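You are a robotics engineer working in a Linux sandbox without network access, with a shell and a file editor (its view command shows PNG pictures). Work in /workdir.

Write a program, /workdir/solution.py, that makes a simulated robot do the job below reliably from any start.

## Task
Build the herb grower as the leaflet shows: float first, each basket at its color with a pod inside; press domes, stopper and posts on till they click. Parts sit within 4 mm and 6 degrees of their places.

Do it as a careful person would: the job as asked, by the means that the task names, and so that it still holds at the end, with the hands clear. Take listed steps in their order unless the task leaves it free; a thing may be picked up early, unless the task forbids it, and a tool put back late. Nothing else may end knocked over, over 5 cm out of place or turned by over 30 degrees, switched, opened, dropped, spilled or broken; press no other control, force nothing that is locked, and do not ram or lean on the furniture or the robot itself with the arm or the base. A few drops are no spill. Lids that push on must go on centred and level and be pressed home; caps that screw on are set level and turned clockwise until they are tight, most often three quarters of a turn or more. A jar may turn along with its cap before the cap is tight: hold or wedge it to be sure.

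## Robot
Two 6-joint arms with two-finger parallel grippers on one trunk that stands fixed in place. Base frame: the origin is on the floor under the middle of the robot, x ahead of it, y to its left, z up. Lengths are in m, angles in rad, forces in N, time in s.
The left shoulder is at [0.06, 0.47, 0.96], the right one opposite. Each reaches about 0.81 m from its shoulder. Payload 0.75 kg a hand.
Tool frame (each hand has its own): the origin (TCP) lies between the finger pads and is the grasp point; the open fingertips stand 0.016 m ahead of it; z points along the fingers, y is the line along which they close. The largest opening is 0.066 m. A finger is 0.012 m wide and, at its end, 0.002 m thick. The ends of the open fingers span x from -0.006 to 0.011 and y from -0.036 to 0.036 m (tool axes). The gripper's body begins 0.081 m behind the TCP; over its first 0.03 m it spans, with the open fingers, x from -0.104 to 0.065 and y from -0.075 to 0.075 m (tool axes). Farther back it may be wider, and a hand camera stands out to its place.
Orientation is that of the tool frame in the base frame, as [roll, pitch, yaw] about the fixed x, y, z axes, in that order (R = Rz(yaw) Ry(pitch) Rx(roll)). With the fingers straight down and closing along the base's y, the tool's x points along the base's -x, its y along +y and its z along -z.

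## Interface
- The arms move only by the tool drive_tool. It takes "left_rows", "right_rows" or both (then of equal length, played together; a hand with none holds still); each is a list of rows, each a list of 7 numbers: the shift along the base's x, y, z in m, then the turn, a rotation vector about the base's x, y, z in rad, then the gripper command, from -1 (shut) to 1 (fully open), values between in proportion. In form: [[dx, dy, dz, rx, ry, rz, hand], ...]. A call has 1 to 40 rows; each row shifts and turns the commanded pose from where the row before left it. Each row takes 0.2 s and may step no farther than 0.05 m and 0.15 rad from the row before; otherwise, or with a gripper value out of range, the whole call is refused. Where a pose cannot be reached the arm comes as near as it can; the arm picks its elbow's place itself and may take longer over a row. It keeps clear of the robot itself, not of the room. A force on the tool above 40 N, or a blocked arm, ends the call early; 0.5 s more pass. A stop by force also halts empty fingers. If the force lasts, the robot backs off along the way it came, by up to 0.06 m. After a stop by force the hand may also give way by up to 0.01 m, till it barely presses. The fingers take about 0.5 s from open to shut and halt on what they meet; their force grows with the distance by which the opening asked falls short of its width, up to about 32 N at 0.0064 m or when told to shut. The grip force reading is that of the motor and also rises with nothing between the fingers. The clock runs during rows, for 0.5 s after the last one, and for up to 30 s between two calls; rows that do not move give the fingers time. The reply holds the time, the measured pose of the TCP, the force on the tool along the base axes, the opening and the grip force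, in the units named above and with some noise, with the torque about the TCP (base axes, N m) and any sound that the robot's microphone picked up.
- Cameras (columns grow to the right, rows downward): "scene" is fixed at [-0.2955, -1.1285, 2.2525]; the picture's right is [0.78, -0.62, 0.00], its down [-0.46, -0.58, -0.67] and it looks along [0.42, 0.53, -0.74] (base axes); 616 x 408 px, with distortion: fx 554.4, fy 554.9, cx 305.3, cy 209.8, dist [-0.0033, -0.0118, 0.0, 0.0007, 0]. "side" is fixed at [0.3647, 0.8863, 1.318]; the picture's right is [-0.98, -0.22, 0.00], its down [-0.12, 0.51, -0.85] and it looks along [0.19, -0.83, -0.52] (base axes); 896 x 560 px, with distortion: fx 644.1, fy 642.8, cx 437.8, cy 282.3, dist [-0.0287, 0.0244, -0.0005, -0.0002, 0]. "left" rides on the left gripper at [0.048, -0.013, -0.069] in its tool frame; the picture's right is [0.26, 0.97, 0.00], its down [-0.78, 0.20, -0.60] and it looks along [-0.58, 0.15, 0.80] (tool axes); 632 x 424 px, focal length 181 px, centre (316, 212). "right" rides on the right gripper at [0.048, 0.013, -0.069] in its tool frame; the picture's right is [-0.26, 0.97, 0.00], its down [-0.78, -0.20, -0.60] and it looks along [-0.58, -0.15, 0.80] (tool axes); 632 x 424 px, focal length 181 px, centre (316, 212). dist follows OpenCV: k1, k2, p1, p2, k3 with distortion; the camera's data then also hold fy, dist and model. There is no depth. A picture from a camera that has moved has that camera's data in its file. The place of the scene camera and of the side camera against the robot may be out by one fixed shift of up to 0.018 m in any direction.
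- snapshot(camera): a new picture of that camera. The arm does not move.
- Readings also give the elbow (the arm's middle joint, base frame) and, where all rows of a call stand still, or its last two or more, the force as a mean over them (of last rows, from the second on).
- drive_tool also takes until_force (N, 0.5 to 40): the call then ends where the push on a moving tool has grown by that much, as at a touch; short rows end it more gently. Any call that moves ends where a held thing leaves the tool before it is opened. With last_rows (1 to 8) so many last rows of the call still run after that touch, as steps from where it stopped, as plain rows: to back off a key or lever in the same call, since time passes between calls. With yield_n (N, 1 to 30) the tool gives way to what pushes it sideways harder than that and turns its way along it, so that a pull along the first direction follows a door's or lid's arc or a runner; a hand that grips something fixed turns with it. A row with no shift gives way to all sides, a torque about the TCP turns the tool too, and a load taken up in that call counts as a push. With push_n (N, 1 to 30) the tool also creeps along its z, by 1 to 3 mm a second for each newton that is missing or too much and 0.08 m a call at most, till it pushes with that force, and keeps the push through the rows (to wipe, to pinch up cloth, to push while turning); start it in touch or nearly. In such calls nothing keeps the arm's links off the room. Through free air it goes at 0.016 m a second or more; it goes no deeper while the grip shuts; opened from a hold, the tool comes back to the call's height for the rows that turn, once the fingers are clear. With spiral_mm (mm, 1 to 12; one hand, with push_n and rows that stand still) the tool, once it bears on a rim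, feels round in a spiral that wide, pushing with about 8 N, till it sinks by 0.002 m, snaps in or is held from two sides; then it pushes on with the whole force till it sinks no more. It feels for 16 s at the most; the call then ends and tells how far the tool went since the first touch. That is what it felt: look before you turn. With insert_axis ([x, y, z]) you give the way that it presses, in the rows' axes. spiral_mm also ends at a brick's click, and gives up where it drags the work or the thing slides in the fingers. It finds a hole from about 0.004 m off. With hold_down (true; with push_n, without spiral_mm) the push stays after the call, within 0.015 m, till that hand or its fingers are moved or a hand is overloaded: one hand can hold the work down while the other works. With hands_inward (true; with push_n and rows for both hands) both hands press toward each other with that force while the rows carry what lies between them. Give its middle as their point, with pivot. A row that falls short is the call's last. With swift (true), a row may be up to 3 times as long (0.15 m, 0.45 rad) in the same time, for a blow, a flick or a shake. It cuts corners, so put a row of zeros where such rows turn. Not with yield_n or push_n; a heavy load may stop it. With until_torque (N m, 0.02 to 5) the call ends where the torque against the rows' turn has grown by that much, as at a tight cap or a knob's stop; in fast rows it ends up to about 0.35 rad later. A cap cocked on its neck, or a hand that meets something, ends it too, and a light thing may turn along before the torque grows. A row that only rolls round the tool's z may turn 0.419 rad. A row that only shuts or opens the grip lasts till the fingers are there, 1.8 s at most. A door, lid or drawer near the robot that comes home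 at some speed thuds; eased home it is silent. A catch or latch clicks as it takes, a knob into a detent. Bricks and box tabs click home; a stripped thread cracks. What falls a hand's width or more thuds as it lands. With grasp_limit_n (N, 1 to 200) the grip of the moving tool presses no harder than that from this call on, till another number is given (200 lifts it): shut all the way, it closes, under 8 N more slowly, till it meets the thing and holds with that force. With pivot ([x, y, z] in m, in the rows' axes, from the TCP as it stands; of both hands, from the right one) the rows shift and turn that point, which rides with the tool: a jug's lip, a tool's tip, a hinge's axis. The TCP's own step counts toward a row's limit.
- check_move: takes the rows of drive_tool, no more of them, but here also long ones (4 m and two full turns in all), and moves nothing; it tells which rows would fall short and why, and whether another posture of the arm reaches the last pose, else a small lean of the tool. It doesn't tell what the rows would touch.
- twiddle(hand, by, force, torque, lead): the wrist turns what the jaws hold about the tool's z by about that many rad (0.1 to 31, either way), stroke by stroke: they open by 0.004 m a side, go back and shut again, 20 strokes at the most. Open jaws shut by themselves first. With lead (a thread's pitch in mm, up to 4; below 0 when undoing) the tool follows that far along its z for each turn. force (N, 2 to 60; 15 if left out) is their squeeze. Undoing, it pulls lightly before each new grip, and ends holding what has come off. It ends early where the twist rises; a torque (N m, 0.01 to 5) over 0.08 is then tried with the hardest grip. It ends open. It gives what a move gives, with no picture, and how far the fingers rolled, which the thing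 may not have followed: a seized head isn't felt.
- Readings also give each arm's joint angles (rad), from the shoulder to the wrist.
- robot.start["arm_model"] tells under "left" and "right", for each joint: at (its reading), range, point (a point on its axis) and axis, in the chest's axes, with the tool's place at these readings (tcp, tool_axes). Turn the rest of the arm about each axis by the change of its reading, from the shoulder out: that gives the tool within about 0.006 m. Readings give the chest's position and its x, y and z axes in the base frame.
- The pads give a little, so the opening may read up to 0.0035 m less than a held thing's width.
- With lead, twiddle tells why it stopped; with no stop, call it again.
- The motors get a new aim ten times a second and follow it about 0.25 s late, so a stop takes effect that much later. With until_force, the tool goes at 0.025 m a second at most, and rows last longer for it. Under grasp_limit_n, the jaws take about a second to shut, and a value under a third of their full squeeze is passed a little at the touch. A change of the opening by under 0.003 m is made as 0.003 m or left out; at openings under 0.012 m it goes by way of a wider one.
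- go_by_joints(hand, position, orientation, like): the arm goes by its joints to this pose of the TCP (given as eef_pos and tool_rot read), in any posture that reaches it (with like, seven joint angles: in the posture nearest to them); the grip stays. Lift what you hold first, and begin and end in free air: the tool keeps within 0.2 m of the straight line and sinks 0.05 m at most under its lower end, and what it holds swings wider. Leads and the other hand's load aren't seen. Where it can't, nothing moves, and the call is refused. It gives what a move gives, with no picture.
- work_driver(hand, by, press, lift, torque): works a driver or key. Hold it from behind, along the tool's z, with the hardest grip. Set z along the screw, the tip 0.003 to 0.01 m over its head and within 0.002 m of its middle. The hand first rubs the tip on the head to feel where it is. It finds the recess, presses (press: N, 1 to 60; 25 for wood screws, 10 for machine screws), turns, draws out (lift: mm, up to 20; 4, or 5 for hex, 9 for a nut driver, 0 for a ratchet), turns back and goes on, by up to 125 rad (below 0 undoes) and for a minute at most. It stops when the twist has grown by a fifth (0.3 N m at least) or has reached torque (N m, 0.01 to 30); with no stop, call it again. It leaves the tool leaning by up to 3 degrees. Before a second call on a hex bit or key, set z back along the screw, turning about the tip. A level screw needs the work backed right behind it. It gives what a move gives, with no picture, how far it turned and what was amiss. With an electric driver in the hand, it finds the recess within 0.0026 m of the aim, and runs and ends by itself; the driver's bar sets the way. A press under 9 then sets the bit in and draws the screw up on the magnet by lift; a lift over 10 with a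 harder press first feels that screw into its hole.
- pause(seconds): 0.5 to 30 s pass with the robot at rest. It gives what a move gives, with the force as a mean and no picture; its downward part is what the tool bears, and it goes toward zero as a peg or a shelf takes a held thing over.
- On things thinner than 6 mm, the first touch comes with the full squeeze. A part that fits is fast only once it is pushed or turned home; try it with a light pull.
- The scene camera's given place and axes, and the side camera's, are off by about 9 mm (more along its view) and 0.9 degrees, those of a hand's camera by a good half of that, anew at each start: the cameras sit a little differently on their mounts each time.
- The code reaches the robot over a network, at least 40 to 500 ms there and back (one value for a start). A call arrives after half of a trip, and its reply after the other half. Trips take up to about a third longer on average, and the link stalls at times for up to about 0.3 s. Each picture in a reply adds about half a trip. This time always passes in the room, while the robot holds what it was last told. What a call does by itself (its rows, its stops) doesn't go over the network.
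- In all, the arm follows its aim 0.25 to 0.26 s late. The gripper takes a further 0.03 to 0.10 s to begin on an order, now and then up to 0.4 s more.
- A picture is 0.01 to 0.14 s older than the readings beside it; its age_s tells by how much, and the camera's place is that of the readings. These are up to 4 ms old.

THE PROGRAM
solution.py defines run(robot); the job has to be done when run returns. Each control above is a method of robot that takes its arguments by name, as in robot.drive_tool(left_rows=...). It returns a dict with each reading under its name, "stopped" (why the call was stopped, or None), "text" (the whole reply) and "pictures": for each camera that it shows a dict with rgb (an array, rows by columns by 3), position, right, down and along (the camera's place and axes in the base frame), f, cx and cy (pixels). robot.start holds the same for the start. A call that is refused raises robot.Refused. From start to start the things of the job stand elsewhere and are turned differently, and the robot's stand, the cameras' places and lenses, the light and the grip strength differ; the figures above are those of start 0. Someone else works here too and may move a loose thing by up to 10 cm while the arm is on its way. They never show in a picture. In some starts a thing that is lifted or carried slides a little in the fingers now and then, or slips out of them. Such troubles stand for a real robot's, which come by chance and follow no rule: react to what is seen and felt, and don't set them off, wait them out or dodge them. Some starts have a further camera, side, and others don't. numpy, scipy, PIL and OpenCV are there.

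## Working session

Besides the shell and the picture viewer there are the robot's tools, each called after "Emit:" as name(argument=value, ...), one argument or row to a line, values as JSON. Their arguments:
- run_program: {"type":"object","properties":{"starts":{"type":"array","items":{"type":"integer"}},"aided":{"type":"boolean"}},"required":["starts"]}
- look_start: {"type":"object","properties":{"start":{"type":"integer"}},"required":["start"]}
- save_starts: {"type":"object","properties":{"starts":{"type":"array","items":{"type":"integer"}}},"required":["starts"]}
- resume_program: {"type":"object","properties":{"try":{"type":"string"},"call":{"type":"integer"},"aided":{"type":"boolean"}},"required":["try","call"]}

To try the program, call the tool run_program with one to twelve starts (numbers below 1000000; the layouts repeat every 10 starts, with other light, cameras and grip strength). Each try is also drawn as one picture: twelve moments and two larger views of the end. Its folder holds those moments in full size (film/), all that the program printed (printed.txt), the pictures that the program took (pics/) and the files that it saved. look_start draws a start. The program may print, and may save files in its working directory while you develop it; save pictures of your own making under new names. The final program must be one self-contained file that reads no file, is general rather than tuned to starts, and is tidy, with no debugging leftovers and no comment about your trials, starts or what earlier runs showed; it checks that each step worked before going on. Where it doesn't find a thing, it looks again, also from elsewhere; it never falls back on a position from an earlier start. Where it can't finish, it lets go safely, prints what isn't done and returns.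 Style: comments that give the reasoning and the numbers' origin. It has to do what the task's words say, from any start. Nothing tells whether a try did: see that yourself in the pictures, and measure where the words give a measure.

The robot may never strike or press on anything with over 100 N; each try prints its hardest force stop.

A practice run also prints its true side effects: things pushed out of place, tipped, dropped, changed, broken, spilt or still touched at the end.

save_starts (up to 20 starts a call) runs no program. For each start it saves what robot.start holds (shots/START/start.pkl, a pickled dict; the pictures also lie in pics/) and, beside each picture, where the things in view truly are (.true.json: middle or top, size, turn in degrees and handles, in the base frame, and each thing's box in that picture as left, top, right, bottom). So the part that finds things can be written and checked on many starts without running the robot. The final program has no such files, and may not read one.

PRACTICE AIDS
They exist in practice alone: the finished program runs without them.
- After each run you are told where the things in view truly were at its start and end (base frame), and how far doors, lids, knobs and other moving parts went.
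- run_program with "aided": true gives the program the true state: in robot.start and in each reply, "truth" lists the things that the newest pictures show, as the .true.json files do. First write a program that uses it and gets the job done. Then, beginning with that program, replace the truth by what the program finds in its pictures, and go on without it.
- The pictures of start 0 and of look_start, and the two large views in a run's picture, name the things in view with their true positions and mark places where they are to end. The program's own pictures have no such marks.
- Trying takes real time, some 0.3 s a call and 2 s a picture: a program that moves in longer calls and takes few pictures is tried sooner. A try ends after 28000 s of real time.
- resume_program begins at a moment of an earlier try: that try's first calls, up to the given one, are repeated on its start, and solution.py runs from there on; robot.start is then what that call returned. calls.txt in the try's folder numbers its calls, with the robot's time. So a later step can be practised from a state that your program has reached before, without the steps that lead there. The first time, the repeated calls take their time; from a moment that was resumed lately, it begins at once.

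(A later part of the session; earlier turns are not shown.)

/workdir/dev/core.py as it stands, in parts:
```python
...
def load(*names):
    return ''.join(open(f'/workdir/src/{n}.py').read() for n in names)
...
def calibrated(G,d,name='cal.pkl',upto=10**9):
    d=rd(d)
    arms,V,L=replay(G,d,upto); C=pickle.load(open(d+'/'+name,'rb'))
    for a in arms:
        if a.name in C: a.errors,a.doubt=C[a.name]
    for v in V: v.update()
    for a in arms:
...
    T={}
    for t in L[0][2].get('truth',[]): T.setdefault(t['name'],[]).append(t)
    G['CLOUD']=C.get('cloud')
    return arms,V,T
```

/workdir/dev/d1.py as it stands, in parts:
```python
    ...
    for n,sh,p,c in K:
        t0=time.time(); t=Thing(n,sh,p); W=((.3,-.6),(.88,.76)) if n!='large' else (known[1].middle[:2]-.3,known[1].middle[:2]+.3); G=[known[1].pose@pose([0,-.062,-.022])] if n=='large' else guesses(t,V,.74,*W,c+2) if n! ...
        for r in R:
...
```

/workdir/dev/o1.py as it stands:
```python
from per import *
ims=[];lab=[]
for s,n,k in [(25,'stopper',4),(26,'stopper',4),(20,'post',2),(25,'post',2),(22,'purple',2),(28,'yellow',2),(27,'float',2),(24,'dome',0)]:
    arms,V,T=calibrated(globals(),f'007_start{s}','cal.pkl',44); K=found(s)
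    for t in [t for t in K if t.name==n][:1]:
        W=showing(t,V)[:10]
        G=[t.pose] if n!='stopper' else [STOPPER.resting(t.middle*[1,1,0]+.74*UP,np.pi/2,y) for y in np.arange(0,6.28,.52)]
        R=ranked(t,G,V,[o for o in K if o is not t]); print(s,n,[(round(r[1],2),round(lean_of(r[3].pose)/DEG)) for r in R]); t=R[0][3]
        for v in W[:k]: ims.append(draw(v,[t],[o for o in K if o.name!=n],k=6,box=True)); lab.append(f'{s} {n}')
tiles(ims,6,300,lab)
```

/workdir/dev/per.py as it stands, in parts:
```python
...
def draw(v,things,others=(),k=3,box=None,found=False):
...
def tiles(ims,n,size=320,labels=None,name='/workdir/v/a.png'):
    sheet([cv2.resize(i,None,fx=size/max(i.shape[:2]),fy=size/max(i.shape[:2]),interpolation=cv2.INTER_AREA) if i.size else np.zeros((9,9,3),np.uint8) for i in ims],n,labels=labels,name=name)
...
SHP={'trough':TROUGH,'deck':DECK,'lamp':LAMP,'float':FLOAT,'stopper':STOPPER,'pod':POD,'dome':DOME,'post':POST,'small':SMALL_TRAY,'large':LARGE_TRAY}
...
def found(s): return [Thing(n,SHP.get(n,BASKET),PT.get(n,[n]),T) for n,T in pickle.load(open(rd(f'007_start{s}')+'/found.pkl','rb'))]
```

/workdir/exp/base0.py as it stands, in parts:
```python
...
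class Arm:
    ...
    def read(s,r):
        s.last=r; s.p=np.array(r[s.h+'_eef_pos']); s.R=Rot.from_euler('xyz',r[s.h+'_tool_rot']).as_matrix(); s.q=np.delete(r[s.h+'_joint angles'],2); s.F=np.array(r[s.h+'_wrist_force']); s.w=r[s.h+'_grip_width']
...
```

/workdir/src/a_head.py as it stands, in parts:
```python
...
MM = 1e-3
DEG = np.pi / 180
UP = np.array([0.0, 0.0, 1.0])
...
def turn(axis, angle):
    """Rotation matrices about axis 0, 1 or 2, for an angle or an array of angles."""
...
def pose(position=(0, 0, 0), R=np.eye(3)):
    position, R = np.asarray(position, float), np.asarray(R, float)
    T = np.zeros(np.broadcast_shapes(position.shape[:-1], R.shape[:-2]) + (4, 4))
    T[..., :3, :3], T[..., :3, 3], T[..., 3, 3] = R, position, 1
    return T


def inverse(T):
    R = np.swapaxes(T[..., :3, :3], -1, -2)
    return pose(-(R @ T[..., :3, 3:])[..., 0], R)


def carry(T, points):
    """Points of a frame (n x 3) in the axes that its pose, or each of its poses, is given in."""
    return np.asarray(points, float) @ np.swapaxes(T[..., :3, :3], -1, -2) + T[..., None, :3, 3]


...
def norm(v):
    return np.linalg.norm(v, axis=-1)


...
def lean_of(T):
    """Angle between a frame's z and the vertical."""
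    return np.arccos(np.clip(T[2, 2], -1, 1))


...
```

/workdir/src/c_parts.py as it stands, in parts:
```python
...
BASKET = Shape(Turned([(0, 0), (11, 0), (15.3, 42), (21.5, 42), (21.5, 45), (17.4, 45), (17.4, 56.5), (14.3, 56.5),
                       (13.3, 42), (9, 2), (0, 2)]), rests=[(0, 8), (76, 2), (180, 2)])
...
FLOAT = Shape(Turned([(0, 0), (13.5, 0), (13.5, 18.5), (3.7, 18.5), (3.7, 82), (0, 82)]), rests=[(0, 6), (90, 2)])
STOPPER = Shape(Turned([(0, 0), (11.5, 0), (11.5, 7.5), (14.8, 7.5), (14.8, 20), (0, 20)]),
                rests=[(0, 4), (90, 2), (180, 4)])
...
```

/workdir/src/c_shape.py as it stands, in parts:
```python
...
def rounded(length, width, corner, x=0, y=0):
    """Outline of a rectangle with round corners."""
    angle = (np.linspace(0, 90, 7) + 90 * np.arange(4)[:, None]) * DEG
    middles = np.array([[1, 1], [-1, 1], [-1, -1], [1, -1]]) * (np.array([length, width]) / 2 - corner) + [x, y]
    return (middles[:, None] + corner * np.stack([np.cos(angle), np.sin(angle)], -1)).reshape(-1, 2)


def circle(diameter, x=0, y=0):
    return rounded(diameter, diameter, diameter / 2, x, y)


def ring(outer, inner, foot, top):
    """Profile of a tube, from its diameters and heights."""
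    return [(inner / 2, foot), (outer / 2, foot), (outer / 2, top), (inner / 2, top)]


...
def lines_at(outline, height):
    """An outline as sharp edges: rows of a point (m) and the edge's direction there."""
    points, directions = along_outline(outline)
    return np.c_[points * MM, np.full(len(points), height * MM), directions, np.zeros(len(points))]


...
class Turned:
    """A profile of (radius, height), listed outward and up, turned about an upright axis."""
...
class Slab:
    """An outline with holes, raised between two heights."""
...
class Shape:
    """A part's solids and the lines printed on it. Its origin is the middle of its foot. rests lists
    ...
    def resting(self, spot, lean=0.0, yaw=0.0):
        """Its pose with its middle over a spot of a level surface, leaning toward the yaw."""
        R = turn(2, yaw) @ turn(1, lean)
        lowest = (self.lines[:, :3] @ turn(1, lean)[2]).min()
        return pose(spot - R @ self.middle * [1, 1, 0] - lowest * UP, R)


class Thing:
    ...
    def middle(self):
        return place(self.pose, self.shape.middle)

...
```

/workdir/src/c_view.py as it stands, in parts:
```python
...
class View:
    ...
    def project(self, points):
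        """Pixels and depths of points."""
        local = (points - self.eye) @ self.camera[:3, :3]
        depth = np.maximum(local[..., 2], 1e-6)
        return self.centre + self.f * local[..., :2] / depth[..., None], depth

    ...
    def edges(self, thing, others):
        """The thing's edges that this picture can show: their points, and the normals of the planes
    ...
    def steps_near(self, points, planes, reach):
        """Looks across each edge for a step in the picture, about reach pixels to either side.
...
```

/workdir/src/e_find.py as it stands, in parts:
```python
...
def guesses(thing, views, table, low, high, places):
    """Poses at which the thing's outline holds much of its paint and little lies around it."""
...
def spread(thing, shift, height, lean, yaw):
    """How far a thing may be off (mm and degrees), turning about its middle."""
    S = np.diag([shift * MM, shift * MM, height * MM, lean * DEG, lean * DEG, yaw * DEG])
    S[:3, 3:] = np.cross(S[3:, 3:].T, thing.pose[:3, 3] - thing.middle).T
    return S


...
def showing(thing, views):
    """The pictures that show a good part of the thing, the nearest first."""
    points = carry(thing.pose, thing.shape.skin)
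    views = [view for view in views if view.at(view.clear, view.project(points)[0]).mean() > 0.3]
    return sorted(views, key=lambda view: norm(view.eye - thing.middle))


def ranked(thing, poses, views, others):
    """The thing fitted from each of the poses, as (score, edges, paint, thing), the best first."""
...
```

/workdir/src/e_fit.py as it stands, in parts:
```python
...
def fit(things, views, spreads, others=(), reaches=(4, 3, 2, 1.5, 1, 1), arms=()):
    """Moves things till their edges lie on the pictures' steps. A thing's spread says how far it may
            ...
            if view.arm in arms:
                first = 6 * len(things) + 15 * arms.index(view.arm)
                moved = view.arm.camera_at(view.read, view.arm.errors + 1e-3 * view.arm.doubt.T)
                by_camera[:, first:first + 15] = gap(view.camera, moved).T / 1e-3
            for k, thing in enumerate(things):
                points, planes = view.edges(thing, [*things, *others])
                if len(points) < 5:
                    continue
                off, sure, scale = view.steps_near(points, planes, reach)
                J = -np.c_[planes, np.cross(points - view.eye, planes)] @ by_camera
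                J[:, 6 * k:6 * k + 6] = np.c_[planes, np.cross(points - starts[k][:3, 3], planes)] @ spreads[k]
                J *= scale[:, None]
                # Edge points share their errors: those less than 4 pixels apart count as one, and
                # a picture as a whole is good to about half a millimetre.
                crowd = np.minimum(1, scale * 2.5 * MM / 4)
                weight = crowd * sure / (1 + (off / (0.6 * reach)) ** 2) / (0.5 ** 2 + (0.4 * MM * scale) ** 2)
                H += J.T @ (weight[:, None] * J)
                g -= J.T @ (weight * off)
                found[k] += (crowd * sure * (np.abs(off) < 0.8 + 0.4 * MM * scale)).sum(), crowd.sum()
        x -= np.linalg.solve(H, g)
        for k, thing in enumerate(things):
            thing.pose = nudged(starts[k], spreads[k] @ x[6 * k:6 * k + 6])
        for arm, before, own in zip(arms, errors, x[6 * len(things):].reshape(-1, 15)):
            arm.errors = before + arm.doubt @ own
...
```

View /workdir/v/a.png

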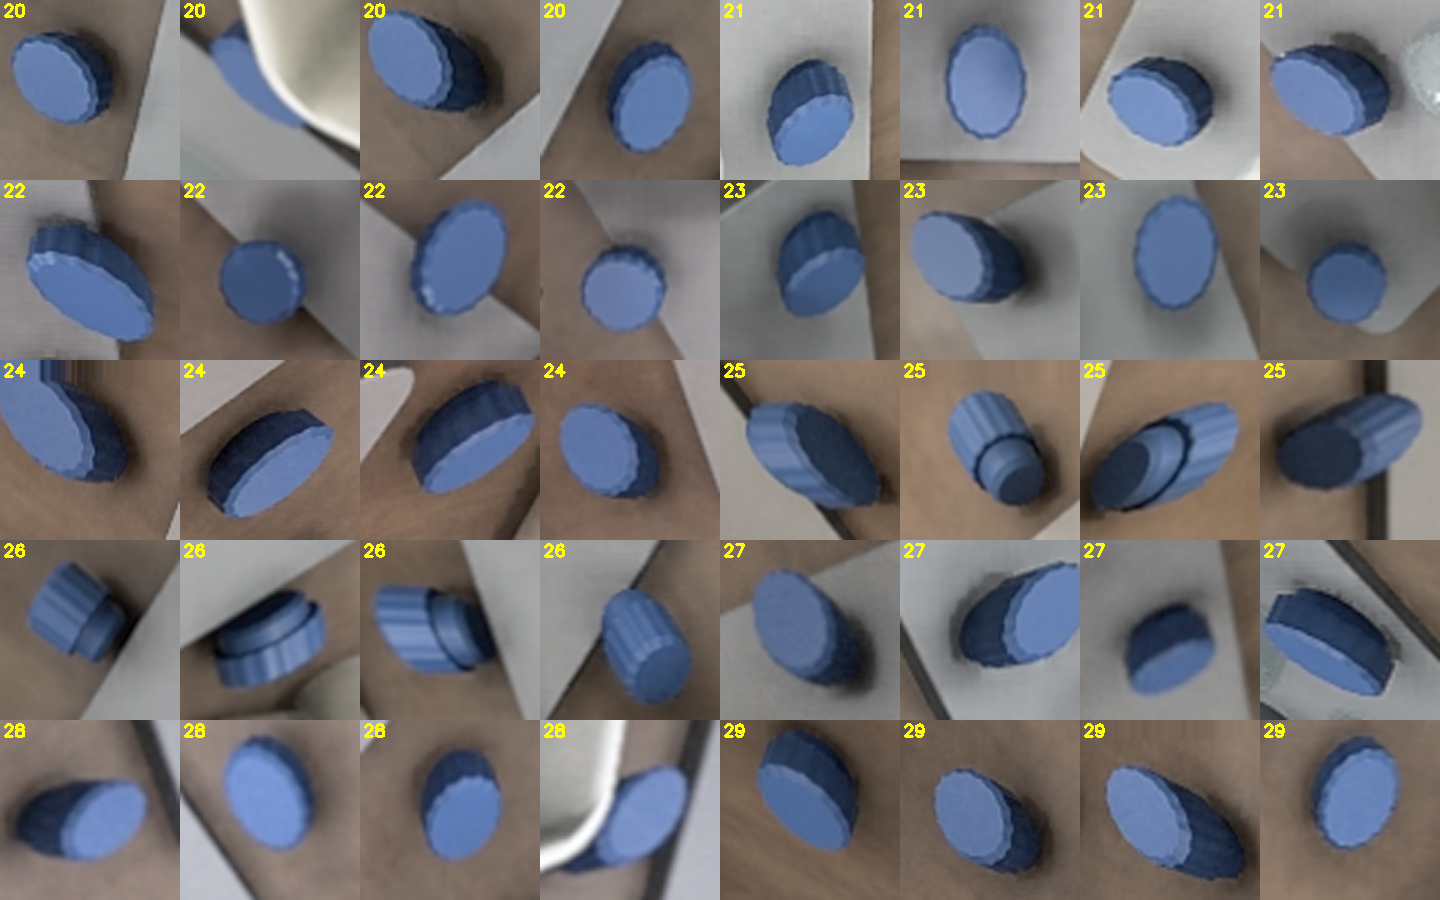

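```bash
cd /workdir/dev; python - <<'E'
s=open('d1.py').read()
s=s.replace("G=guesses(t,V,.74,*W,c+2) if n!='post' else []","G=[known[1].pose@pose([0,-.062,-.022])] if n=='large' else guesses(t,V,.74,*W,c+2) if n!='post' else []")
open('d1.py','w').write(s)
s=open('core.py').read()
s=s.replace("    T={}\n","    for a in arms:\n        if 'white_of' in G and any(v.arm is a for v in V): a.white=G['white_of']([v for v in V[:20] if v.arm is a])\n    T={}\n")
open('core.py','w').write(s)
s=open('per.py').read()
s=s.replace("def found(s): return [Thing(n,SHP.get(n,BASKET),(),T)","PT={'trough':['white'],'deck':['bamboo'],'lamp':['white'],'float':['cork','orange'],'stopper':['blue'],'pod':['peat'],'dome':['clear'],'post':['grey'],'small':['grey'],'large':['grey']}\ndef found(s): return [Thing(n,SHP.get(n,BASKET),PT.get(n,[n]),T)")
open('per.py','w').write(s)
E
export ONLY="large post"; (python d1.py 20 21 22 23 24 > /tmp/a.txt & python d1.py 25 26 27 28 29 > /tmp/b.txt; wait); cat /tmp/a.txt /tmp/b.txt | sort -s -k2,2 | awk '{$3="";$4="";print}' | cut -c1-130; python o1.py
```

```text
20 large   0.73/0.69 l0 [574.6 375.9 752.1] <<
21 large   0.83/0.64 l0 [572.9 375.4 757.4] <<
22 large   0.85/0.69 l0 [628.8 329.8 751.8] <<
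23 large   0.81/0.65 l0 [523.7 472.4 747.6] <<
24 large   0.82/0.70 l0 [581.6 471.3 756.1] <<
25 large   0.78/0.70 l0 [574.6 473.1 750.3] <<
26 large   0.78/0.71 l0 [515. 529.8 751.4] <<
27 large   0.80/0.73 l0 [523.7 528. 754. ] <<
28 large   0.71/0.72 l0 [521.2 526. 751. ] <<
29 large   0.79/0.70 l0 [577. 375.3 749.6] <<
20 post   0.78/0.07 l0 [624.5 270.9 835.1] | 0.79/0.06 l0 [524.7 270.5 834.7] <<
21 post   0.89/0.08 l1 [622.3 270.4 841.1] | 0.89/0.07 l1 [522.4 270.1 840.5] <<
22 post   0.85/0.07 l0 [681. 226.7 835.5] | 0.85/0.04 l0 [581.3 224.1 835.2] <<
23 post   0.90/0.08 l0 [573.2 367.2 831.6] | 0.82/0.06 l0 [473.1 367.8 831.9] <<
24 post   0.88/0.09 l0 [629.9 365.5 839.7] | 0.90/0.05 l0 [530.1 366.8 839.3] <<
25 post   0.82/0.04 l0 [624.5 367.9 833.5] | 0.84/0.02 l0 [524.4 368.6 834.5] <<
26 post   0.84/0.05 l0 [573.1 429. 834.7] | 0.80/0.04 l0 [472.8 421.5 834.4] <<
27 post   0.89/0.07 l0 [576.4 424.2 837.4] | 0.87/0.05 l0 [475.9 421.9 837.1] <<
28 post   0.81/0.09 l0 [571.7 421.5 834. ] | 0.84/0.05 l0 [471.8 420.8 834.7] <<
29 post   0.85/0.07 l0 [527.2 270.7 833.4] | 0.78/0.09 l1 [627.1 270.3 831.7] <<
25 stopper [(np.float64(0.83), 89), (np.float64(0.63), 90), (np.float64(0.59), 92), (np.float64(0.57), 93), (np.float64(0.56), 95), (np.float64(0.52), 91), (np.float64(0.53), 94), (np.float64(0.51), 93), (np.float64(0.51), 95), (np.float64(0.51), 93), (np.float64(0.49), 89), (np.float64(0.5), 94), (np.float64(0.47), 92)]
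26 stopper [(np.float64(0.56), 93), (np.float64(0.58), 91), (np.float64(0.56), 92), (np.float64(0.54), 92), (np.float64(0.52), 94), (np.float64(0.52), 94), (np.float64(0.51), 94), (np.float64(0.5), 100), (np.float64(0.5), 91), (np.float64(0.49), 95), (np.float64(0.48), 91), (np.float64(0.48), 93), (np.float64(0.47), 94)]
20 post [(np.float64(0.81), 0)]
25 post [(np.float64(0.89), 0)]
22 purple [(np.float64(0.78), 83)]
28 yellow [(np.float64(0.87), 76)]
27 float [(np.float64(0.72), 88)]
24 dome [(np.float64(0.66), 4)]
```

View /workdir/v/a.png

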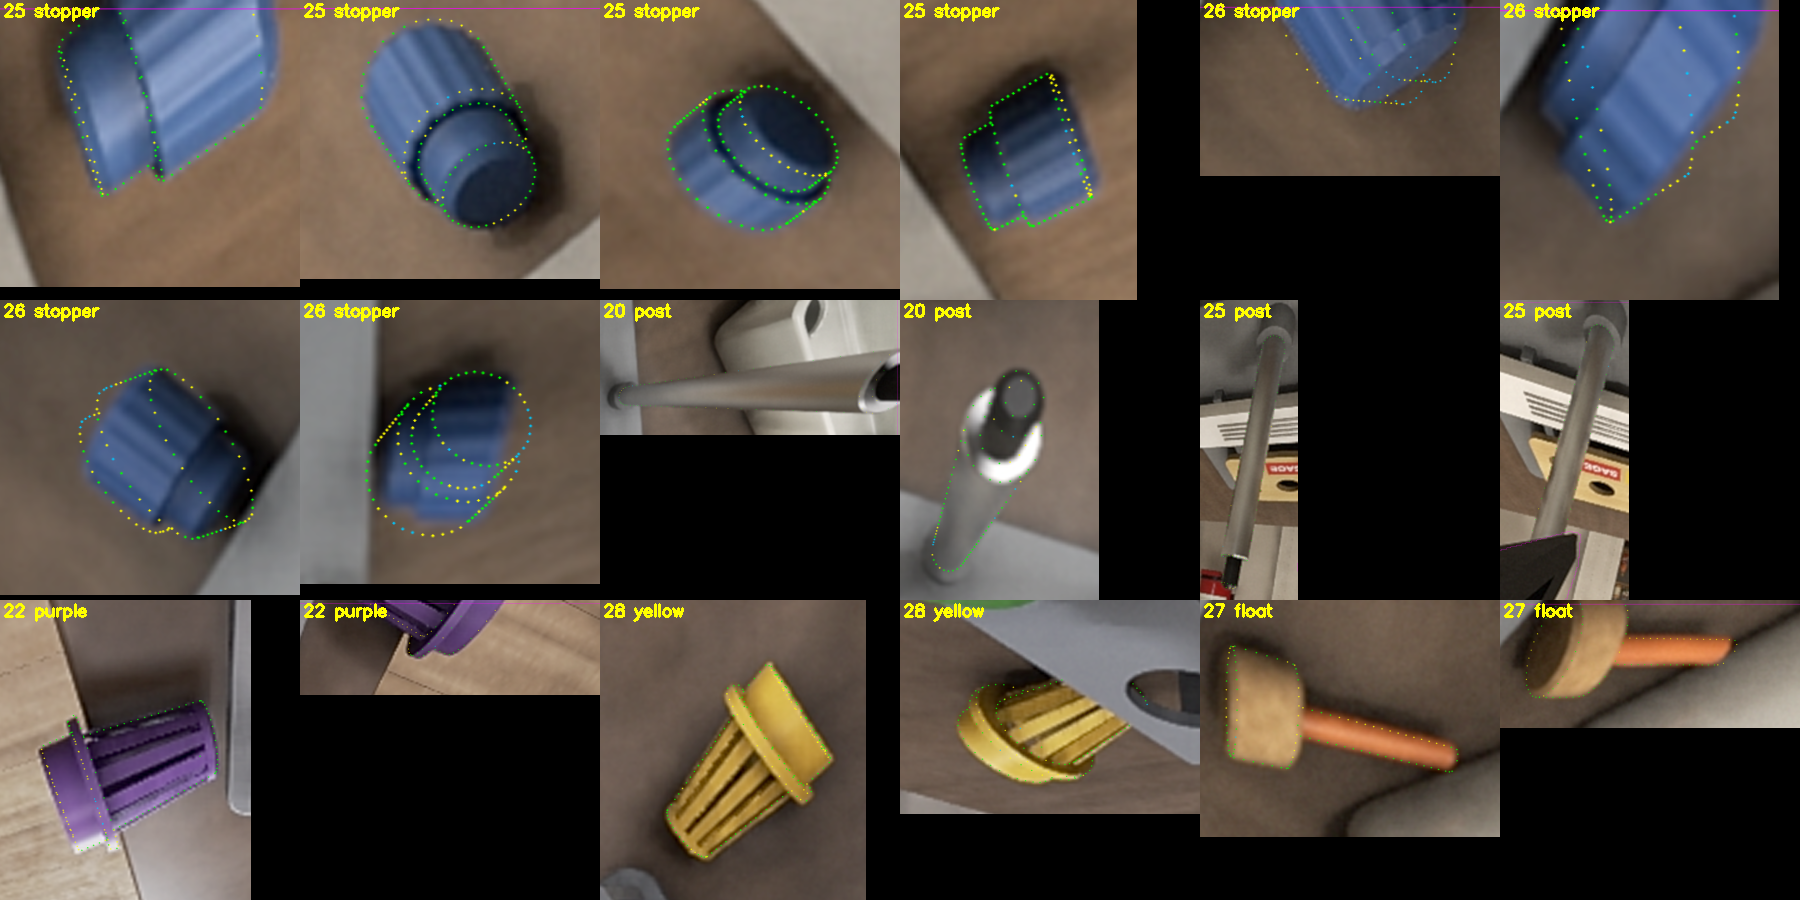

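```bash
cd /workdir; python - <<'E'
s=open('src/e_fit.py').read()
s=s.replace('''                off, sure, scale = view.steps_near(points, planes, reach)
''','''                # A step of reach beyond the first is a pixel, or 1.5 mm where that is more.
                wide = 1 + (reach - 1) * np.clip(1.5 * MM * view.f / np.median(view.project(points)[1]), 1, 4)
                off, sure, scale = view.steps_near(points, planes, wide)
''').replace("(off / (0.6 * reach)) ** 2)","(off / (0.6 * wide)) ** 2)")
open('src/e_fit.py','w').write(s)
s=open('src/c_parts.py').read()
s=s.replace("[(0, 0), (11.5, 0), (11.5, 7.5), (14.8, 7.5), (14.8, 20), (0, 20)]","[(0, 0), (9.7, 0), (11.5, 2), (11.5, 7.5), (14.8, 7.5), (14.8, 19.5), (13.5, 20.7), (0, 20.7)]")
open('src/c_parts.py','w').write(s)
E
cd dev; cat > dims2.py <<'E'
# residual (dr,dz) of each ring and dr of each wall, over all starts, after fitting the poses
from per import *
np.set_printoptions(precision=2,suppress=True,linewidth=200)
ACC={}
for s in sys.argv[1:]:
    arms,V,T=calibrated(globals(),f'007_start{s}','cal.pkl',44); K=found(s)
    if s in('22','26'): V=V[:44]
    for k,t in enumerate(K):
        if t.name=='stopper' and s in('25','26'):
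            R=ranked(t,[STOPPER.resting(t.middle*[1,1,0]+.74*UP,np.pi/2,y) for y in np.arange(0,6.28,.78)],V,[]); K[k]=R[0][3]; print(s,[(round(r[1],2)) for r in R])
    for _ in range(2): sh=fit(K,V,[spread(t,3,3,1 if lean_of(t.pose)<.3 else 4,3) for t in K],reaches=(3,2,1.5,1),arms=arms if _ else ())
    print(s,' '.join(f'{t.name}:{x:.2f}' for t,x in zip(K,sh)))
    pickle.dump([(t.name,t.pose) for t in K],open(rd(f'007_start{s}')+'/found2.pkl','wb')); pickle.dump({a.name:(a.errors,a.doubt) for a in arms},open(rd(f'007_start{s}')+'/cal2.pkl','wb'))
    tray={t.name:t for t in K}; zt=(tray['small'].pose[2,3]+tray['large'].pose[2,3])/2
    print('   foot heights',' '.join(f"{t.name}:{(t.pose[2,3]-tray['large' if t.name in('deck','lamp','post','trough') else 'small'].pose[2,3])*1000:.1f}" for t in K if lean_of(t.pose)<.3))
    for t in K:
        if not t.shape.round: continue
        key=('basket' if t.shape is BASKET else t.name)+(' lying' if lean_of(t.pose)>.5 else '')
        for v in V:
            p,n=v.edges(t,K)
            if len(p)<10: continue
            off,sure,sc=v.steps_near(p,n,2.5); L=carry(inverse(t.pose),p)*1000; r=np.hypot(L[:,0],L[:,1]); rad=(L*[1,1,0]/r[:,None])@t.pose[:3,:3].T
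            ok=sc>900
            ACC.setdefault(key,[]).append(np.c_[r,L[:,2],(rad*n).sum(1),n@t.pose[:3,2],off/sc*1000,sure][ok])
pickle.dump(ACC,open(f'/tmp/acc{sys.argv[1]}.pkl','wb'))
E
cat > dims3.py <<'E'
import pickle,numpy as np,glob
A={}
for f in glob.glob('/tmp/acc2*.pkl'):
    for k,v in pickle.load(open(f,'rb')).items(): A.setdefault(k,[]).extend(v)
for k in sorted(A):
    X=np.vstack(A[k]); key=np.round(X[:,:2],2); u,c=np.unique(key,axis=0,return_counts=True); s=''; w2=''
    def sol(Y,cols):
        w=Y[:,5].copy()
        for _ in range(8):
            J=Y[:,cols]; d=np.linalg.solve(J.T@(w[:,None]*J)+.5*np.eye(len(cols)),J.T@(w*Y[:,4])); w=Y[:,5]/(1+((Y[:,4]-J@d)/.4)**2)
        return d,w.sum()/len(Y)
    ringy=np.abs(X[:,3])>-1
    done=np.zeros(len(X),bool)
    for z in np.unique(np.round(X[:,1],2)):
        for r in np.unique(np.round(X[np.abs(X[:,1]-z)<.01,0]*2)/2):
            m=(np.abs(X[:,1]-z)<.01)&(np.abs(X[:,0]-r)<.5)&~done
            if m.sum()>30 and abs(z*10-round(z*10))<.02 and np.std(X[m,3])>.15:
                d,q=sol(X[m],[2,3]); s+=f' ({X[m,0].mean():.1f},{z:.1f})->({d[0]:+.1f},{d[1]:+.1f}|{q:.1f})'; done|=m
    for lo in range(0,180,8 if 'post' not in k else 40):
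        m=~done&(X[:,1]>=lo)&(X[:,1]<lo+(8 if 'post' not in k else 40))
        if m.sum()>20: d,q=sol(X[m],[2]); w2+=f' z{lo}:r{np.median(X[m,0]):.1f}{d[0]:+.1f}|{q:.1f}'
    print(k,'\n   rings',s,'\n   walls',w2)
E
(python dims2.py 20 21 22 23 24 > /tmp/a.txt & python dims2.py 25 26 27 28 29 > /tmp/b.txt; wait); cat /tmp/a.txt /tmp/b.txt; python dims3.py
```

```text
20 trough:0.79 deck:0.90 lamp:0.88 green:0.92 purple:0.88 yellow:0.90 red:0.92 float:0.96 stopper:0.90 pod:0.95 pod:0.93 pod:0.95 pod:0.93 dome:0.72 dome:0.70 dome:0.64 dome:0.66 small:0.90 large:0.85 post:0.80 post:0.80
   foot heights trough:1.4 deck:22.5 lamp:21.9 green:1.7 purple:12.0 red:12.9 float:10.2 stopper:1.2 pod:10.0 pod:10.6 pod:9.5 pod:9.4 dome:10.3 dome:8.0 dome:8.7 dome:9.6 small:0.0 large:0.9 post:9.4 post:9.0
21 trough:0.76 deck:0.94 lamp:0.93 green:0.85 purple:0.80 yellow:0.74 red:0.92 float:0.95 stopper:0.91 pod:0.94 pod:0.94 pod:0.97 pod:0.93 dome:0.69 dome:0.73 dome:0.70 dome:0.68 small:0.92 large:0.90 post:0.89 post:0.88
   foot heights trough:1.1 deck:22.6 lamp:22.1 green:12.6 purple:10.7 yellow:11.0 red:12.9 float:10.6 stopper:8.7 pod:11.4 pod:8.9 pod:9.6 pod:10.2 dome:9.2 dome:10.5 dome:8.9 dome:8.8 small:0.0 large:1.3 post:9.9 post:9.2
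22 trough:0.72 deck:0.92 lamp:0.90 green:0.67 purple:0.83 yellow:0.73 red:0.66 float:0.95 stopper:0.89 pod:0.91 pod:0.93 pod:0.91 pod:0.93 dome:0.73 dome:0.66 dome:0.72 dome:0.65 small:0.89 large:0.91 post:0.86 post:0.86
   foot heights trough:3.5 deck:22.2 lamp:22.3 green:9.4 yellow:10.8 red:10.6 float:9.8 stopper:9.1 pod:10.9 pod:10.5 pod:9.8 pod:10.1 dome:10.2 dome:7.7 dome:10.4 dome:8.6 small:0.0 large:-2.5 post:10.2 post:9.8
23 trough:0.80 deck:0.90 lamp:0.90 green:0.89 purple:0.89 yellow:0.92 red:0.89 float:0.94 stopper:0.91 pod:0.93 pod:0.97 pod:0.95 pod:0.93 dome:0.74 dome:0.66 dome:0.59 dome:0.59 small:0.89 large:0.86 post:0.89 post:0.86
   foot heights trough:3.0 deck:22.7 lamp:22.2 green:13.3 purple:13.7 yellow:13.2 red:13.5 float:9.6 stopper:9.8 pod:9.4 pod:10.4 pod:10.7 pod:9.4 dome:8.8 dome:8.5 dome:8.5 dome:8.8 small:0.0 large:-1.2 post:9.8 post:10.5
24 trough:0.79 deck:0.93 lamp:0.94 green:0.74 purple:0.93 yellow:0.91 red:0.91 float:0.96 stopper:0.88 pod:0.96 pod:0.94 pod:0.95 pod:0.96 dome:0.70 dome:0.71 dome:0.69 dome:0.72 small:0.93 large:0.90 post:0.91 post:0.92
   foot heights trough:1.6 deck:22.6 lamp:21.9 green:11.3 purple:12.6 red:12.9 float:10.1 stopper:0.8 pod:10.0 pod:9.4 pod:10.5 pod:9.3 dome:9.5 dome:9.9 dome:10.0 dome:8.2 small:0.0 large:0.2 post:9.9 post:9.3
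25 [np.float64(0.76), np.float64(0.56), np.float64(0.57), np.float64(0.56), np.float64(0.53), np.float64(0.53), np.float64(0.53), np.float64(0.53), np.float64(0.52)]
25 trough:0.76 deck:0.91 lamp:0.86 green:0.90 purple:0.91 yellow:0.90 red:0.91 float:0.95 stopper:0.80 pod:0.97 pod:0.95 pod:0.96 pod:0.93 dome:0.72 dome:0.60 dome:0.59 dome:0.56 small:0.88 large:0.86 post:0.87 post:0.86
   foot heights trough:2.3 deck:22.5 lamp:22.3 green:13.1 purple:13.1 yellow:13.0 red:13.2 float:10.0 pod:10.2 pod:9.8 pod:9.8 pod:9.9 dome:7.9 dome:8.4 dome:9.4 dome:8.9 small:0.0 large:-0.3 post:9.7 post:10.3
26 [np.float64(0.58), np.float64(0.57), np.float64(0.55), np.float64(0.54), np.float64(0.54), np.float64(0.53), np.float64(0.5), np.float64(0.49), np.float64(0.5)]
26 trough:0.78 deck:0.90 lamp:0.91 green:0.87 purple:0.90 yellow:0.90 red:0.90 float:0.93 stopper:0.60 pod:0.95 pod:0.94 pod:0.97 pod:0.93 dome:0.66 dome:0.61 dome:0.64 dome:0.58 small:0.87 large:0.87 post:0.84 post:0.86
   foot heights trough:2.3 deck:22.5 lamp:22.0 green:13.2 purple:13.1 yellow:13.4 red:13.2 float:9.8 pod:10.1 pod:9.8 pod:9.5 pod:9.9 dome:7.8 dome:9.1 dome:9.8 dome:9.5 small:0.0 large:-0.7 post:9.7 post:9.9
27 trough:0.75 deck:0.91 lamp:0.92 green:0.81 purple:0.70 yellow:0.78 red:0.82 float:0.78 stopper:0.84 pod:0.87 pod:0.90 pod:0.90 pod:0.88 dome:0.58 dome:0.55 dome:0.56 dome:0.52 small:0.83 large:0.86 post:0.86 post:0.89
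   foot heights trough:2.4 deck:22.7 lamp:22.3 green:12.6 purple:11.3 red:12.5 stopper:9.3 pod:10.2 pod:9.9 pod:9.9 pod:9.8 dome:10.3 dome:8.8 dome:9.8 dome:9.9 small:0.0 large:0.3 post:9.9 post:10.2
28 trough:0.75 deck:0.91 lamp:0.86 green:0.90 purple:0.85 yellow:0.87 red:0.90 float:0.94 stopper:0.88 pod:0.95 pod:0.95 pod:0.93 pod:0.96 dome:0.67 dome:0.65 dome:0.60 dome:0.57 small:0.89 large:0.80 post:0.83 post:0.84
   foot heights trough:2.3 deck:22.5 lamp:22.3 green:13.0 purple:13.0 red:13.3 float:9.8 stopper:1.7 pod:10.2 pod:9.7 pod:10.0 pod:10.3 dome:9.1 dome:11.7 dome:9.6 dome:9.5 small:0.0 large:-0.6 post:9.4 post:9.9
29 trough:0.79 deck:0.92 lamp:0.89 green:0.80 purple:0.72 yellow:0.62 red:0.66 float:0.95 stopper:0.88 pod:0.93 pod:0.94 pod:0.94 pod:0.93 dome:0.69 dome:0.68 dome:0.68 dome:0.62 small:0.93 large:0.86 post:0.87 post:0.84
   foot heights trough:2.5 deck:22.3 lamp:22.0 green:12.0 purple:12.6 red:12.5 float:10.1 stopper:1.8 pod:10.3 pod:10.1 pod:9.8 pod:10.0 dome:10.0 dome:9.2 dome:9.4 dome:8.5 small:0.0 large:-0.7 post:10.2 post:9.1
basket 
   rings  (10.9,-0.0)->(+0.3,-0.0|0.5) (21.4,42.0)->(+0.0,-0.2|0.7) (17.3,45.0)->(-0.1,+0.1|0.6) (21.4,45.0)->(+0.1,-0.1|0.5) (14.2,56.5)->(-0.2,+0.2|0.6) (17.3,56.5)->(+0.2,+0.6|0.6) 
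   walls  z0:r9.0+0.2|0.4 z8:r12.2+0.1|0.4 z16:r13.0+0.4|0.4 z24:r13.7+0.4|0.4 z40:r17.4-0.2|0.6 z48:r17.4-0.0|0.6
basket lying 
   rings  (10.9,0.0)->(+0.3,-0.1|0.5) (15.2,42.0)->(+0.4,+0.1|0.4) (21.4,42.0)->(-0.1,-0.7|0.5) (21.4,45.0)->(-0.1,+0.4|0.5) (14.2,56.5)->(+1.5,+0.8|0.4) (17.3,56.5)->(-0.2,+0.8|0.6) 
   walls  z0:r11.5+0.2|0.5 z8:r12.2+0.0|0.5 z16:r13.0+0.2|0.5 z24:r13.7+0.1|0.5 z32:r14.7+0.3|0.4 z40:r17.3-0.1|0.5 z48:r17.4+0.2|0.6
dome 
   rings  (20.0,0.0)->(-0.1,+0.1|0.3) 
   walls  z0:r20.1-0.1|0.4 z8:r20.1+0.1|0.4 z16:r18.9+0.2|0.3 z24:r14.7+0.2|0.4
float 
   rings  (13.4,-0.0)->(-0.1,+0.0|0.7) (3.7,18.5)->(-0.1,+2.0|0.7) (13.4,18.5)->(+0.1,-0.1|0.8) (3.7,82.0)->(+0.4,-0.3|0.7) 
   walls  z0:r13.5-0.1|0.7 z8:r13.5-0.2|0.7 z16:r3.7-0.0|0.8 z24:r3.7+0.0|0.8 z32:r3.7+0.0|0.8 z40:r3.7+0.0|0.7 z48:r3.7+0.1|0.7 z56:r3.7+0.1|0.7 z64:r3.7+0.1|0.7 z72:r3.7+0.1|0.7 z80:r3.7+0.3|0.8
float lying 
   rings  (13.4,0.0)->(-0.1,-0.2|0.5) (13.4,18.5)->(-0.1,+0.2|0.4) (3.7,82.0)->(-0.1,+0.3|0.6) 
   walls  z0:r13.5+0.0|0.6 z8:r13.5+0.1|0.7 z16:r3.7-0.1|0.5 z32:r3.7+0.4|0.7 z40:r3.7+0.4|0.6 z48:r3.7+0.3|0.6 z56:r3.7+0.3|0.6 z64:r3.7+0.3|0.6 z72:r3.7+0.2|0.5
pod 
   rings  (8.4,0.0)->(-0.2,-0.2|0.7) (12.3,45.0)->(-0.4,+0.1|0.6) (3.0,45.5)->(+0.1,+0.1|0.8) 
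   walls  z0:r9.0-0.1|0.6 z8:r9.6+0.1|0.5 z16:r10.2+0.0|0.6 z24:r10.9-0.0|0.7 z32:r11.7+0.1|0.8 z40:r12.2+0.1|0.8
post 
   rings  (7.4,17.0)->(-0.0,-0.0|0.6) (4.4,157.0)->(-0.2,-0.1|0.6) (7.4,157.0)->(-0.2,-0.1|0.5) (4.4,171.5)->(-0.0,-0.0|0.7) (2.4,173.5)->(+0.1,+0.2|0.6) 
   walls  z0:r7.4+0.0|0.6 z40:r7.4-0.0|0.6 z80:r7.4+0.0|0.6 z120:r7.4+0.0|0.6 z160:r4.4-0.3|0.7
stopper 
   rings  (11.4,2.0)->(+0.3,-1.1|0.7) (14.7,7.5)->(-0.1,-0.2|0.6) (14.7,19.5)->(-0.1,+0.5|0.6) (13.4,20.7)->(+0.9,-0.4|0.5) 
   walls  z0:r9.8+0.7|0.5 z8:r14.8-0.1|0.8 z16:r14.8-0.0|0.7
stopper lying 
   rings  (9.6,0.0)->(+0.2,-0.6|0.4) (11.4,2.0)->(+0.3,-0.4|0.4) (11.4,7.5)->(+0.4,+0.1|0.5) (14.7,7.5)->(-0.4,+0.1|0.4) (14.7,19.5)->(-0.1,+0.8|0.4) (13.4,20.7)->(+0.4,+0.6|0.3) 
   walls  z0:r11.5+0.2|0.4 z8:r14.8+0.0|0.4 z16:r14.8-0.1|0.5
```

```bash
cd /workdir; cat > src/c_parts.py <<'E'


# The kit and its two trays, as measured in close pictures. Weights are in N. Most feet have a
# 2 mm chamfer, so the lowest edge that shows lies that much above the support.
EAR_X, EAR_TOP, RIM, FLOOR, PLATE = 141, 40, 66, 6, 8
FLANGE, COLLAR, POST_PIN, POST_SHOULDER, PLUG = 43, 46, 18, 158, 8.5
STEM_HOLE, FILL_HOLE = (103, 22), (103, -22)
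BASKET_HOLES = [(x, 8) for x in (-100, -48, 4, 56)]
LABELS = [(x, -34) for x, _ in BASKET_HOLES]
RACK_HOLES = [(x, -92) for x in (-114, -38, 38, 114)]
SOCKETS = [(-50, -105), (50, -105)]
TROUGH = Shape(Slab(2, RIM, rounded(260, 110, 11), rounded(249, 99, 6)),
               Turned(ring(35.5, 30, FLOOR, 40), *STEM_HOLE),
               *[Turned(ring(26, 10, 2, EAR_TOP), x) for x in (-EAR_X, EAR_X)],
               hidden=[Slab(0, FLOOR, rounded(256, 106, 9))])
DECK = Shape(Slab(2, PLATE, rounded(260, 110, 11), circle(10.5, *STEM_HOLE), circle(23, *FILL_HOLE),
                  *[circle(34, *hole) for hole in BASKET_HOLES]),
             marks=[lines_at(rounded(45.5, 25.5, 0.1, *label), PLATE) for label in LABELS], weight=1.2, rests=[(0, 20)])
LAMP = Shape(Slab(2, 14, rounded(310, 40, 11), circle(9.6, -EAR_X), circle(9.6, EAR_X)), weight=1.2, rests=[(0, 20)])
BASKET = Shape(Turned([(0, 0), (11.1, 0.7), (15.6, FLANGE), (21.4, FLANGE), (21.4, COLLAR), (17.4, COLLAR), (17.4, 58),
                       (14.2, 58), (13.3, FLANGE), (9, 3), (0, 3)]), rests=[(0, 8), (76, 2), (180, 2)])
POD = Shape(Turned([(0, 0), (6.5, 0), (8.4, 2), (12.4, 46.5), (0, 47)]), marks=[lines_at(circle(6), 47.5)],
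            rests=[(0, 6), (85, 4), (180, 4)])
DOME = Shape(Turned([(0, 0), (20.1, 0)] + [(20.2 * np.cos(a), 13 + 20.2 * np.sin(a)) for a in np.arange(0, 90, 10) * DEG]
                    + [(0, 33.2)]), clear=True, rests=[(0, 6), (180, 4)])
FLOAT = Shape(Turned([(0, 0), (11.5, 0), (13.5, 2), (13.5, 20.5), (3.7, 22.5), (3.7, 84), (0, 84)]), rests=[(0, 6), (90, 2)])
STOPPER = Shape(Turned([(0, 0), (9.8, 0), (11.7, 2), (11.7, PLUG), (14.7, PLUG), (14.7, 21), (0, 22)]),
                rests=[(0, 4), (90, 2), (180, 4)])
POST = Shape(Turned([(0, 0), (4.8, 0), (4.8, POST_PIN), (7.4, POST_PIN), (7.4, POST_SHOULDER), (4.2, POST_SHOULDER),
                     (4.2, 172.5), (2.5, 174.5), (0, 174.5)]), weight=0.5, rests=[(0, 6), (90, 2)])
SMALL_TRAY = Shape(Slab(0, 8, rounded(330, 250, 14)),
                   Slab(50, 54, rounded(310, 52, 0.1, 0, -92), *[circle(34, *hole) for hole in RACK_HOLES]),
                   *[Turned(ring(32, 21, 8, 22), x, -22) for x, _ in RACK_HOLES],
                   hidden=[Slab(8, 50, rounded(6, 52, 0.1, x, -92)) for x in (-152, 152)])
LARGE_TRAY = Shape(Slab(0, 8, rounded(330, 250, 14)), *[Turned(ring(23, 11, 8, 25.5), *socket) for socket in SOCKETS],
                   hidden=[Slab(8, 20, rounded(8, 180, 0.1, x, 20)) for x in (-107, 107)])
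E
python - <<'E'
s=open('/workdir/src/c_shape.py').read()
s=s.replace("        lowest = (self.lines[:, :3] @ turn(1, lean)[2]).min()\n","        lowest = (self.lines[:, :3] @ turn(1, lean)[2]).min() if lean else 0\n")
open('/workdir/src/c_shape.py','w').write(s)
E
cd dev; cat > o2.py <<'E'
from per import *
ims=[];lab=[]
for s,n in [(25,'stopper'),(26,'stopper'),(22,'purple'),(20,'yellow'),(24,'yellow'),(29,'yellow'),(27,'float'),(24,'dome'),(27,'dome')]:
    arms,V,T=calibrated(globals(),f'007_start{s}','cal.pkl',44); K=found(s)
    t=min([t for t in K if t.name==n],key=lambda t:t.middle[0]); O=[o for o in K if o is not t]; zt=np.mean([o.pose[2,3] for o in K if o.name in('small','large')])
    W=showing(t,V)[:5]; t0=time.time(); G=guesses(t,W,zt,t.middle[:2]-.11,t.middle[:2]+.11,1 if n!='dome' else 3); R=ranked(t,G,W,O)
    print(s,n,f'{time.time()-t0:.1f}s',[round(float(norm(v.eye-t.middle)),2) for v in W],' | '.join(f'{r[1]:.2f}/{r[2]:.2f} l{lean_of(r[3].pose)/DEG:.0f} {norm(r[3].middle-t.middle)*1000:.0f}' for r in R))
    t=min(R,key=lambda r:norm(r[3].middle-t.middle))[3] if n=='dome' else R[0][3]
    if n=='dome':
        for _ in range(3): e=fit([t],W,[spread(t,3,3,15,3)],O,(2,1.5,1,1)); print('   ',e,lean_of(t.pose)/DEG,t.pose[:3,2],(t.pose[2,3]-zt)*1000)
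    for v in W[:4 if n=='dome' or s==26 else 1]: ims.append(draw(v,[t],O,k=6,box=True)); lab.append(f'{s} {n}')
tiles(ims,6,300,lab)
E
python o2.py
```

```text
25 stopper 0.7s [0.2, 0.25, 0.28, 0.29, 0.3] 0.83/0.86 l90 1 | 0.59/0.80 l5 3 | 0.58/0.80 l88 2 | 0.57/0.78 l172 2 | 0.57/0.71 l86 3 | 0.53/0.72 l91 3
26 stopper 0.6s [0.18, 0.19, 0.23, 0.26, 0.29] 0.54/0.79 l88 2 | 0.52/0.76 l87 4 | 0.51/0.77 l178 3 | 0.49/0.77 l86 3 | 0.49/0.73 l5 1 | 0.45/0.76 l91 2
22 purple 0.7s [0.21, 0.24, 0.28, 0.28, 0.29] 0.76/0.88 l80 2 | 0.51/0.58 l77 19 | 0.46/0.49 l179 18 | 0.43/0.54 l76 6 | 0.46/0.44 l2 27 | 0.43/0.45 l81 16
20 yellow 0.8s [0.22, 0.27, 0.28, 0.3, 0.31] 0.71/0.64 l74 33 | 0.64/0.64 l76 9 | 0.62/0.53 l79 10 | 0.61/0.53 l76 25 | 0.58/0.55 l177 14 | 0.56/0.49 l78 27
24 yellow 0.8s [0.22, 0.3, 0.3, 0.33, 0.34] 0.74/0.76 l76 33 | 0.69/0.78 l79 8 | 0.59/0.66 l180 13 | 0.64/0.57 l78 15 | 0.60/0.61 l80 14 | 0.57/0.44 l3 18
29 yellow 0.8s [0.22, 0.23, 0.24, 0.29, 0.35] 0.93/0.76 l76 10 | 0.66/0.52 l79 10 | 0.61/0.55 l78 16 | 0.57/0.48 l179 12 | 0.51/0.42 l78 13 | 0.53/0.34 l1 17
27 float 0.5s [0.21, 0.25, 0.25, 0.25, 0.25] 0.81/0.68 l87 1 | 0.46/0.31 l93 18 | 0.44/0.33 l87 31 | 0.46/0.29 l90 26
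24 dome 0.4s [0.2, 0.21, 0.26, 0.27, 0.28] 0.73/0.59 l12 1 | 0.71/0.57 l8 1 | 0.65/0.61 l12 3
    [0.7542] 8.349508089400667 [-0.1429  0.026   0.9894] 6.133438172936434
    [0.7373] 9.662165386379527 [-0.1676  0.0082  0.9858] 6.207802420803654
    [0.7566] 11.606252340177505 [-0.2008 -0.012   0.9796] 6.40659115830422
27 dome 0.4s [0.19, 0.2, 0.26, 0.27, 0.29] 0.51/0.58 l8 3 | 0.44/0.61 l9 4 | 0.41/0.61 l8 7
    [0.5244] 9.9062967814078 [-0.1509 -0.0826  0.9851] 5.764722540477996
    [0.5553] 11.658124376631843 [-0.1829 -0.0858  0.9794] 5.692209914012758
    [0.569] 13.623860183356978 [-0.2211 -0.0812  0.9719] 5.765437408347673
```

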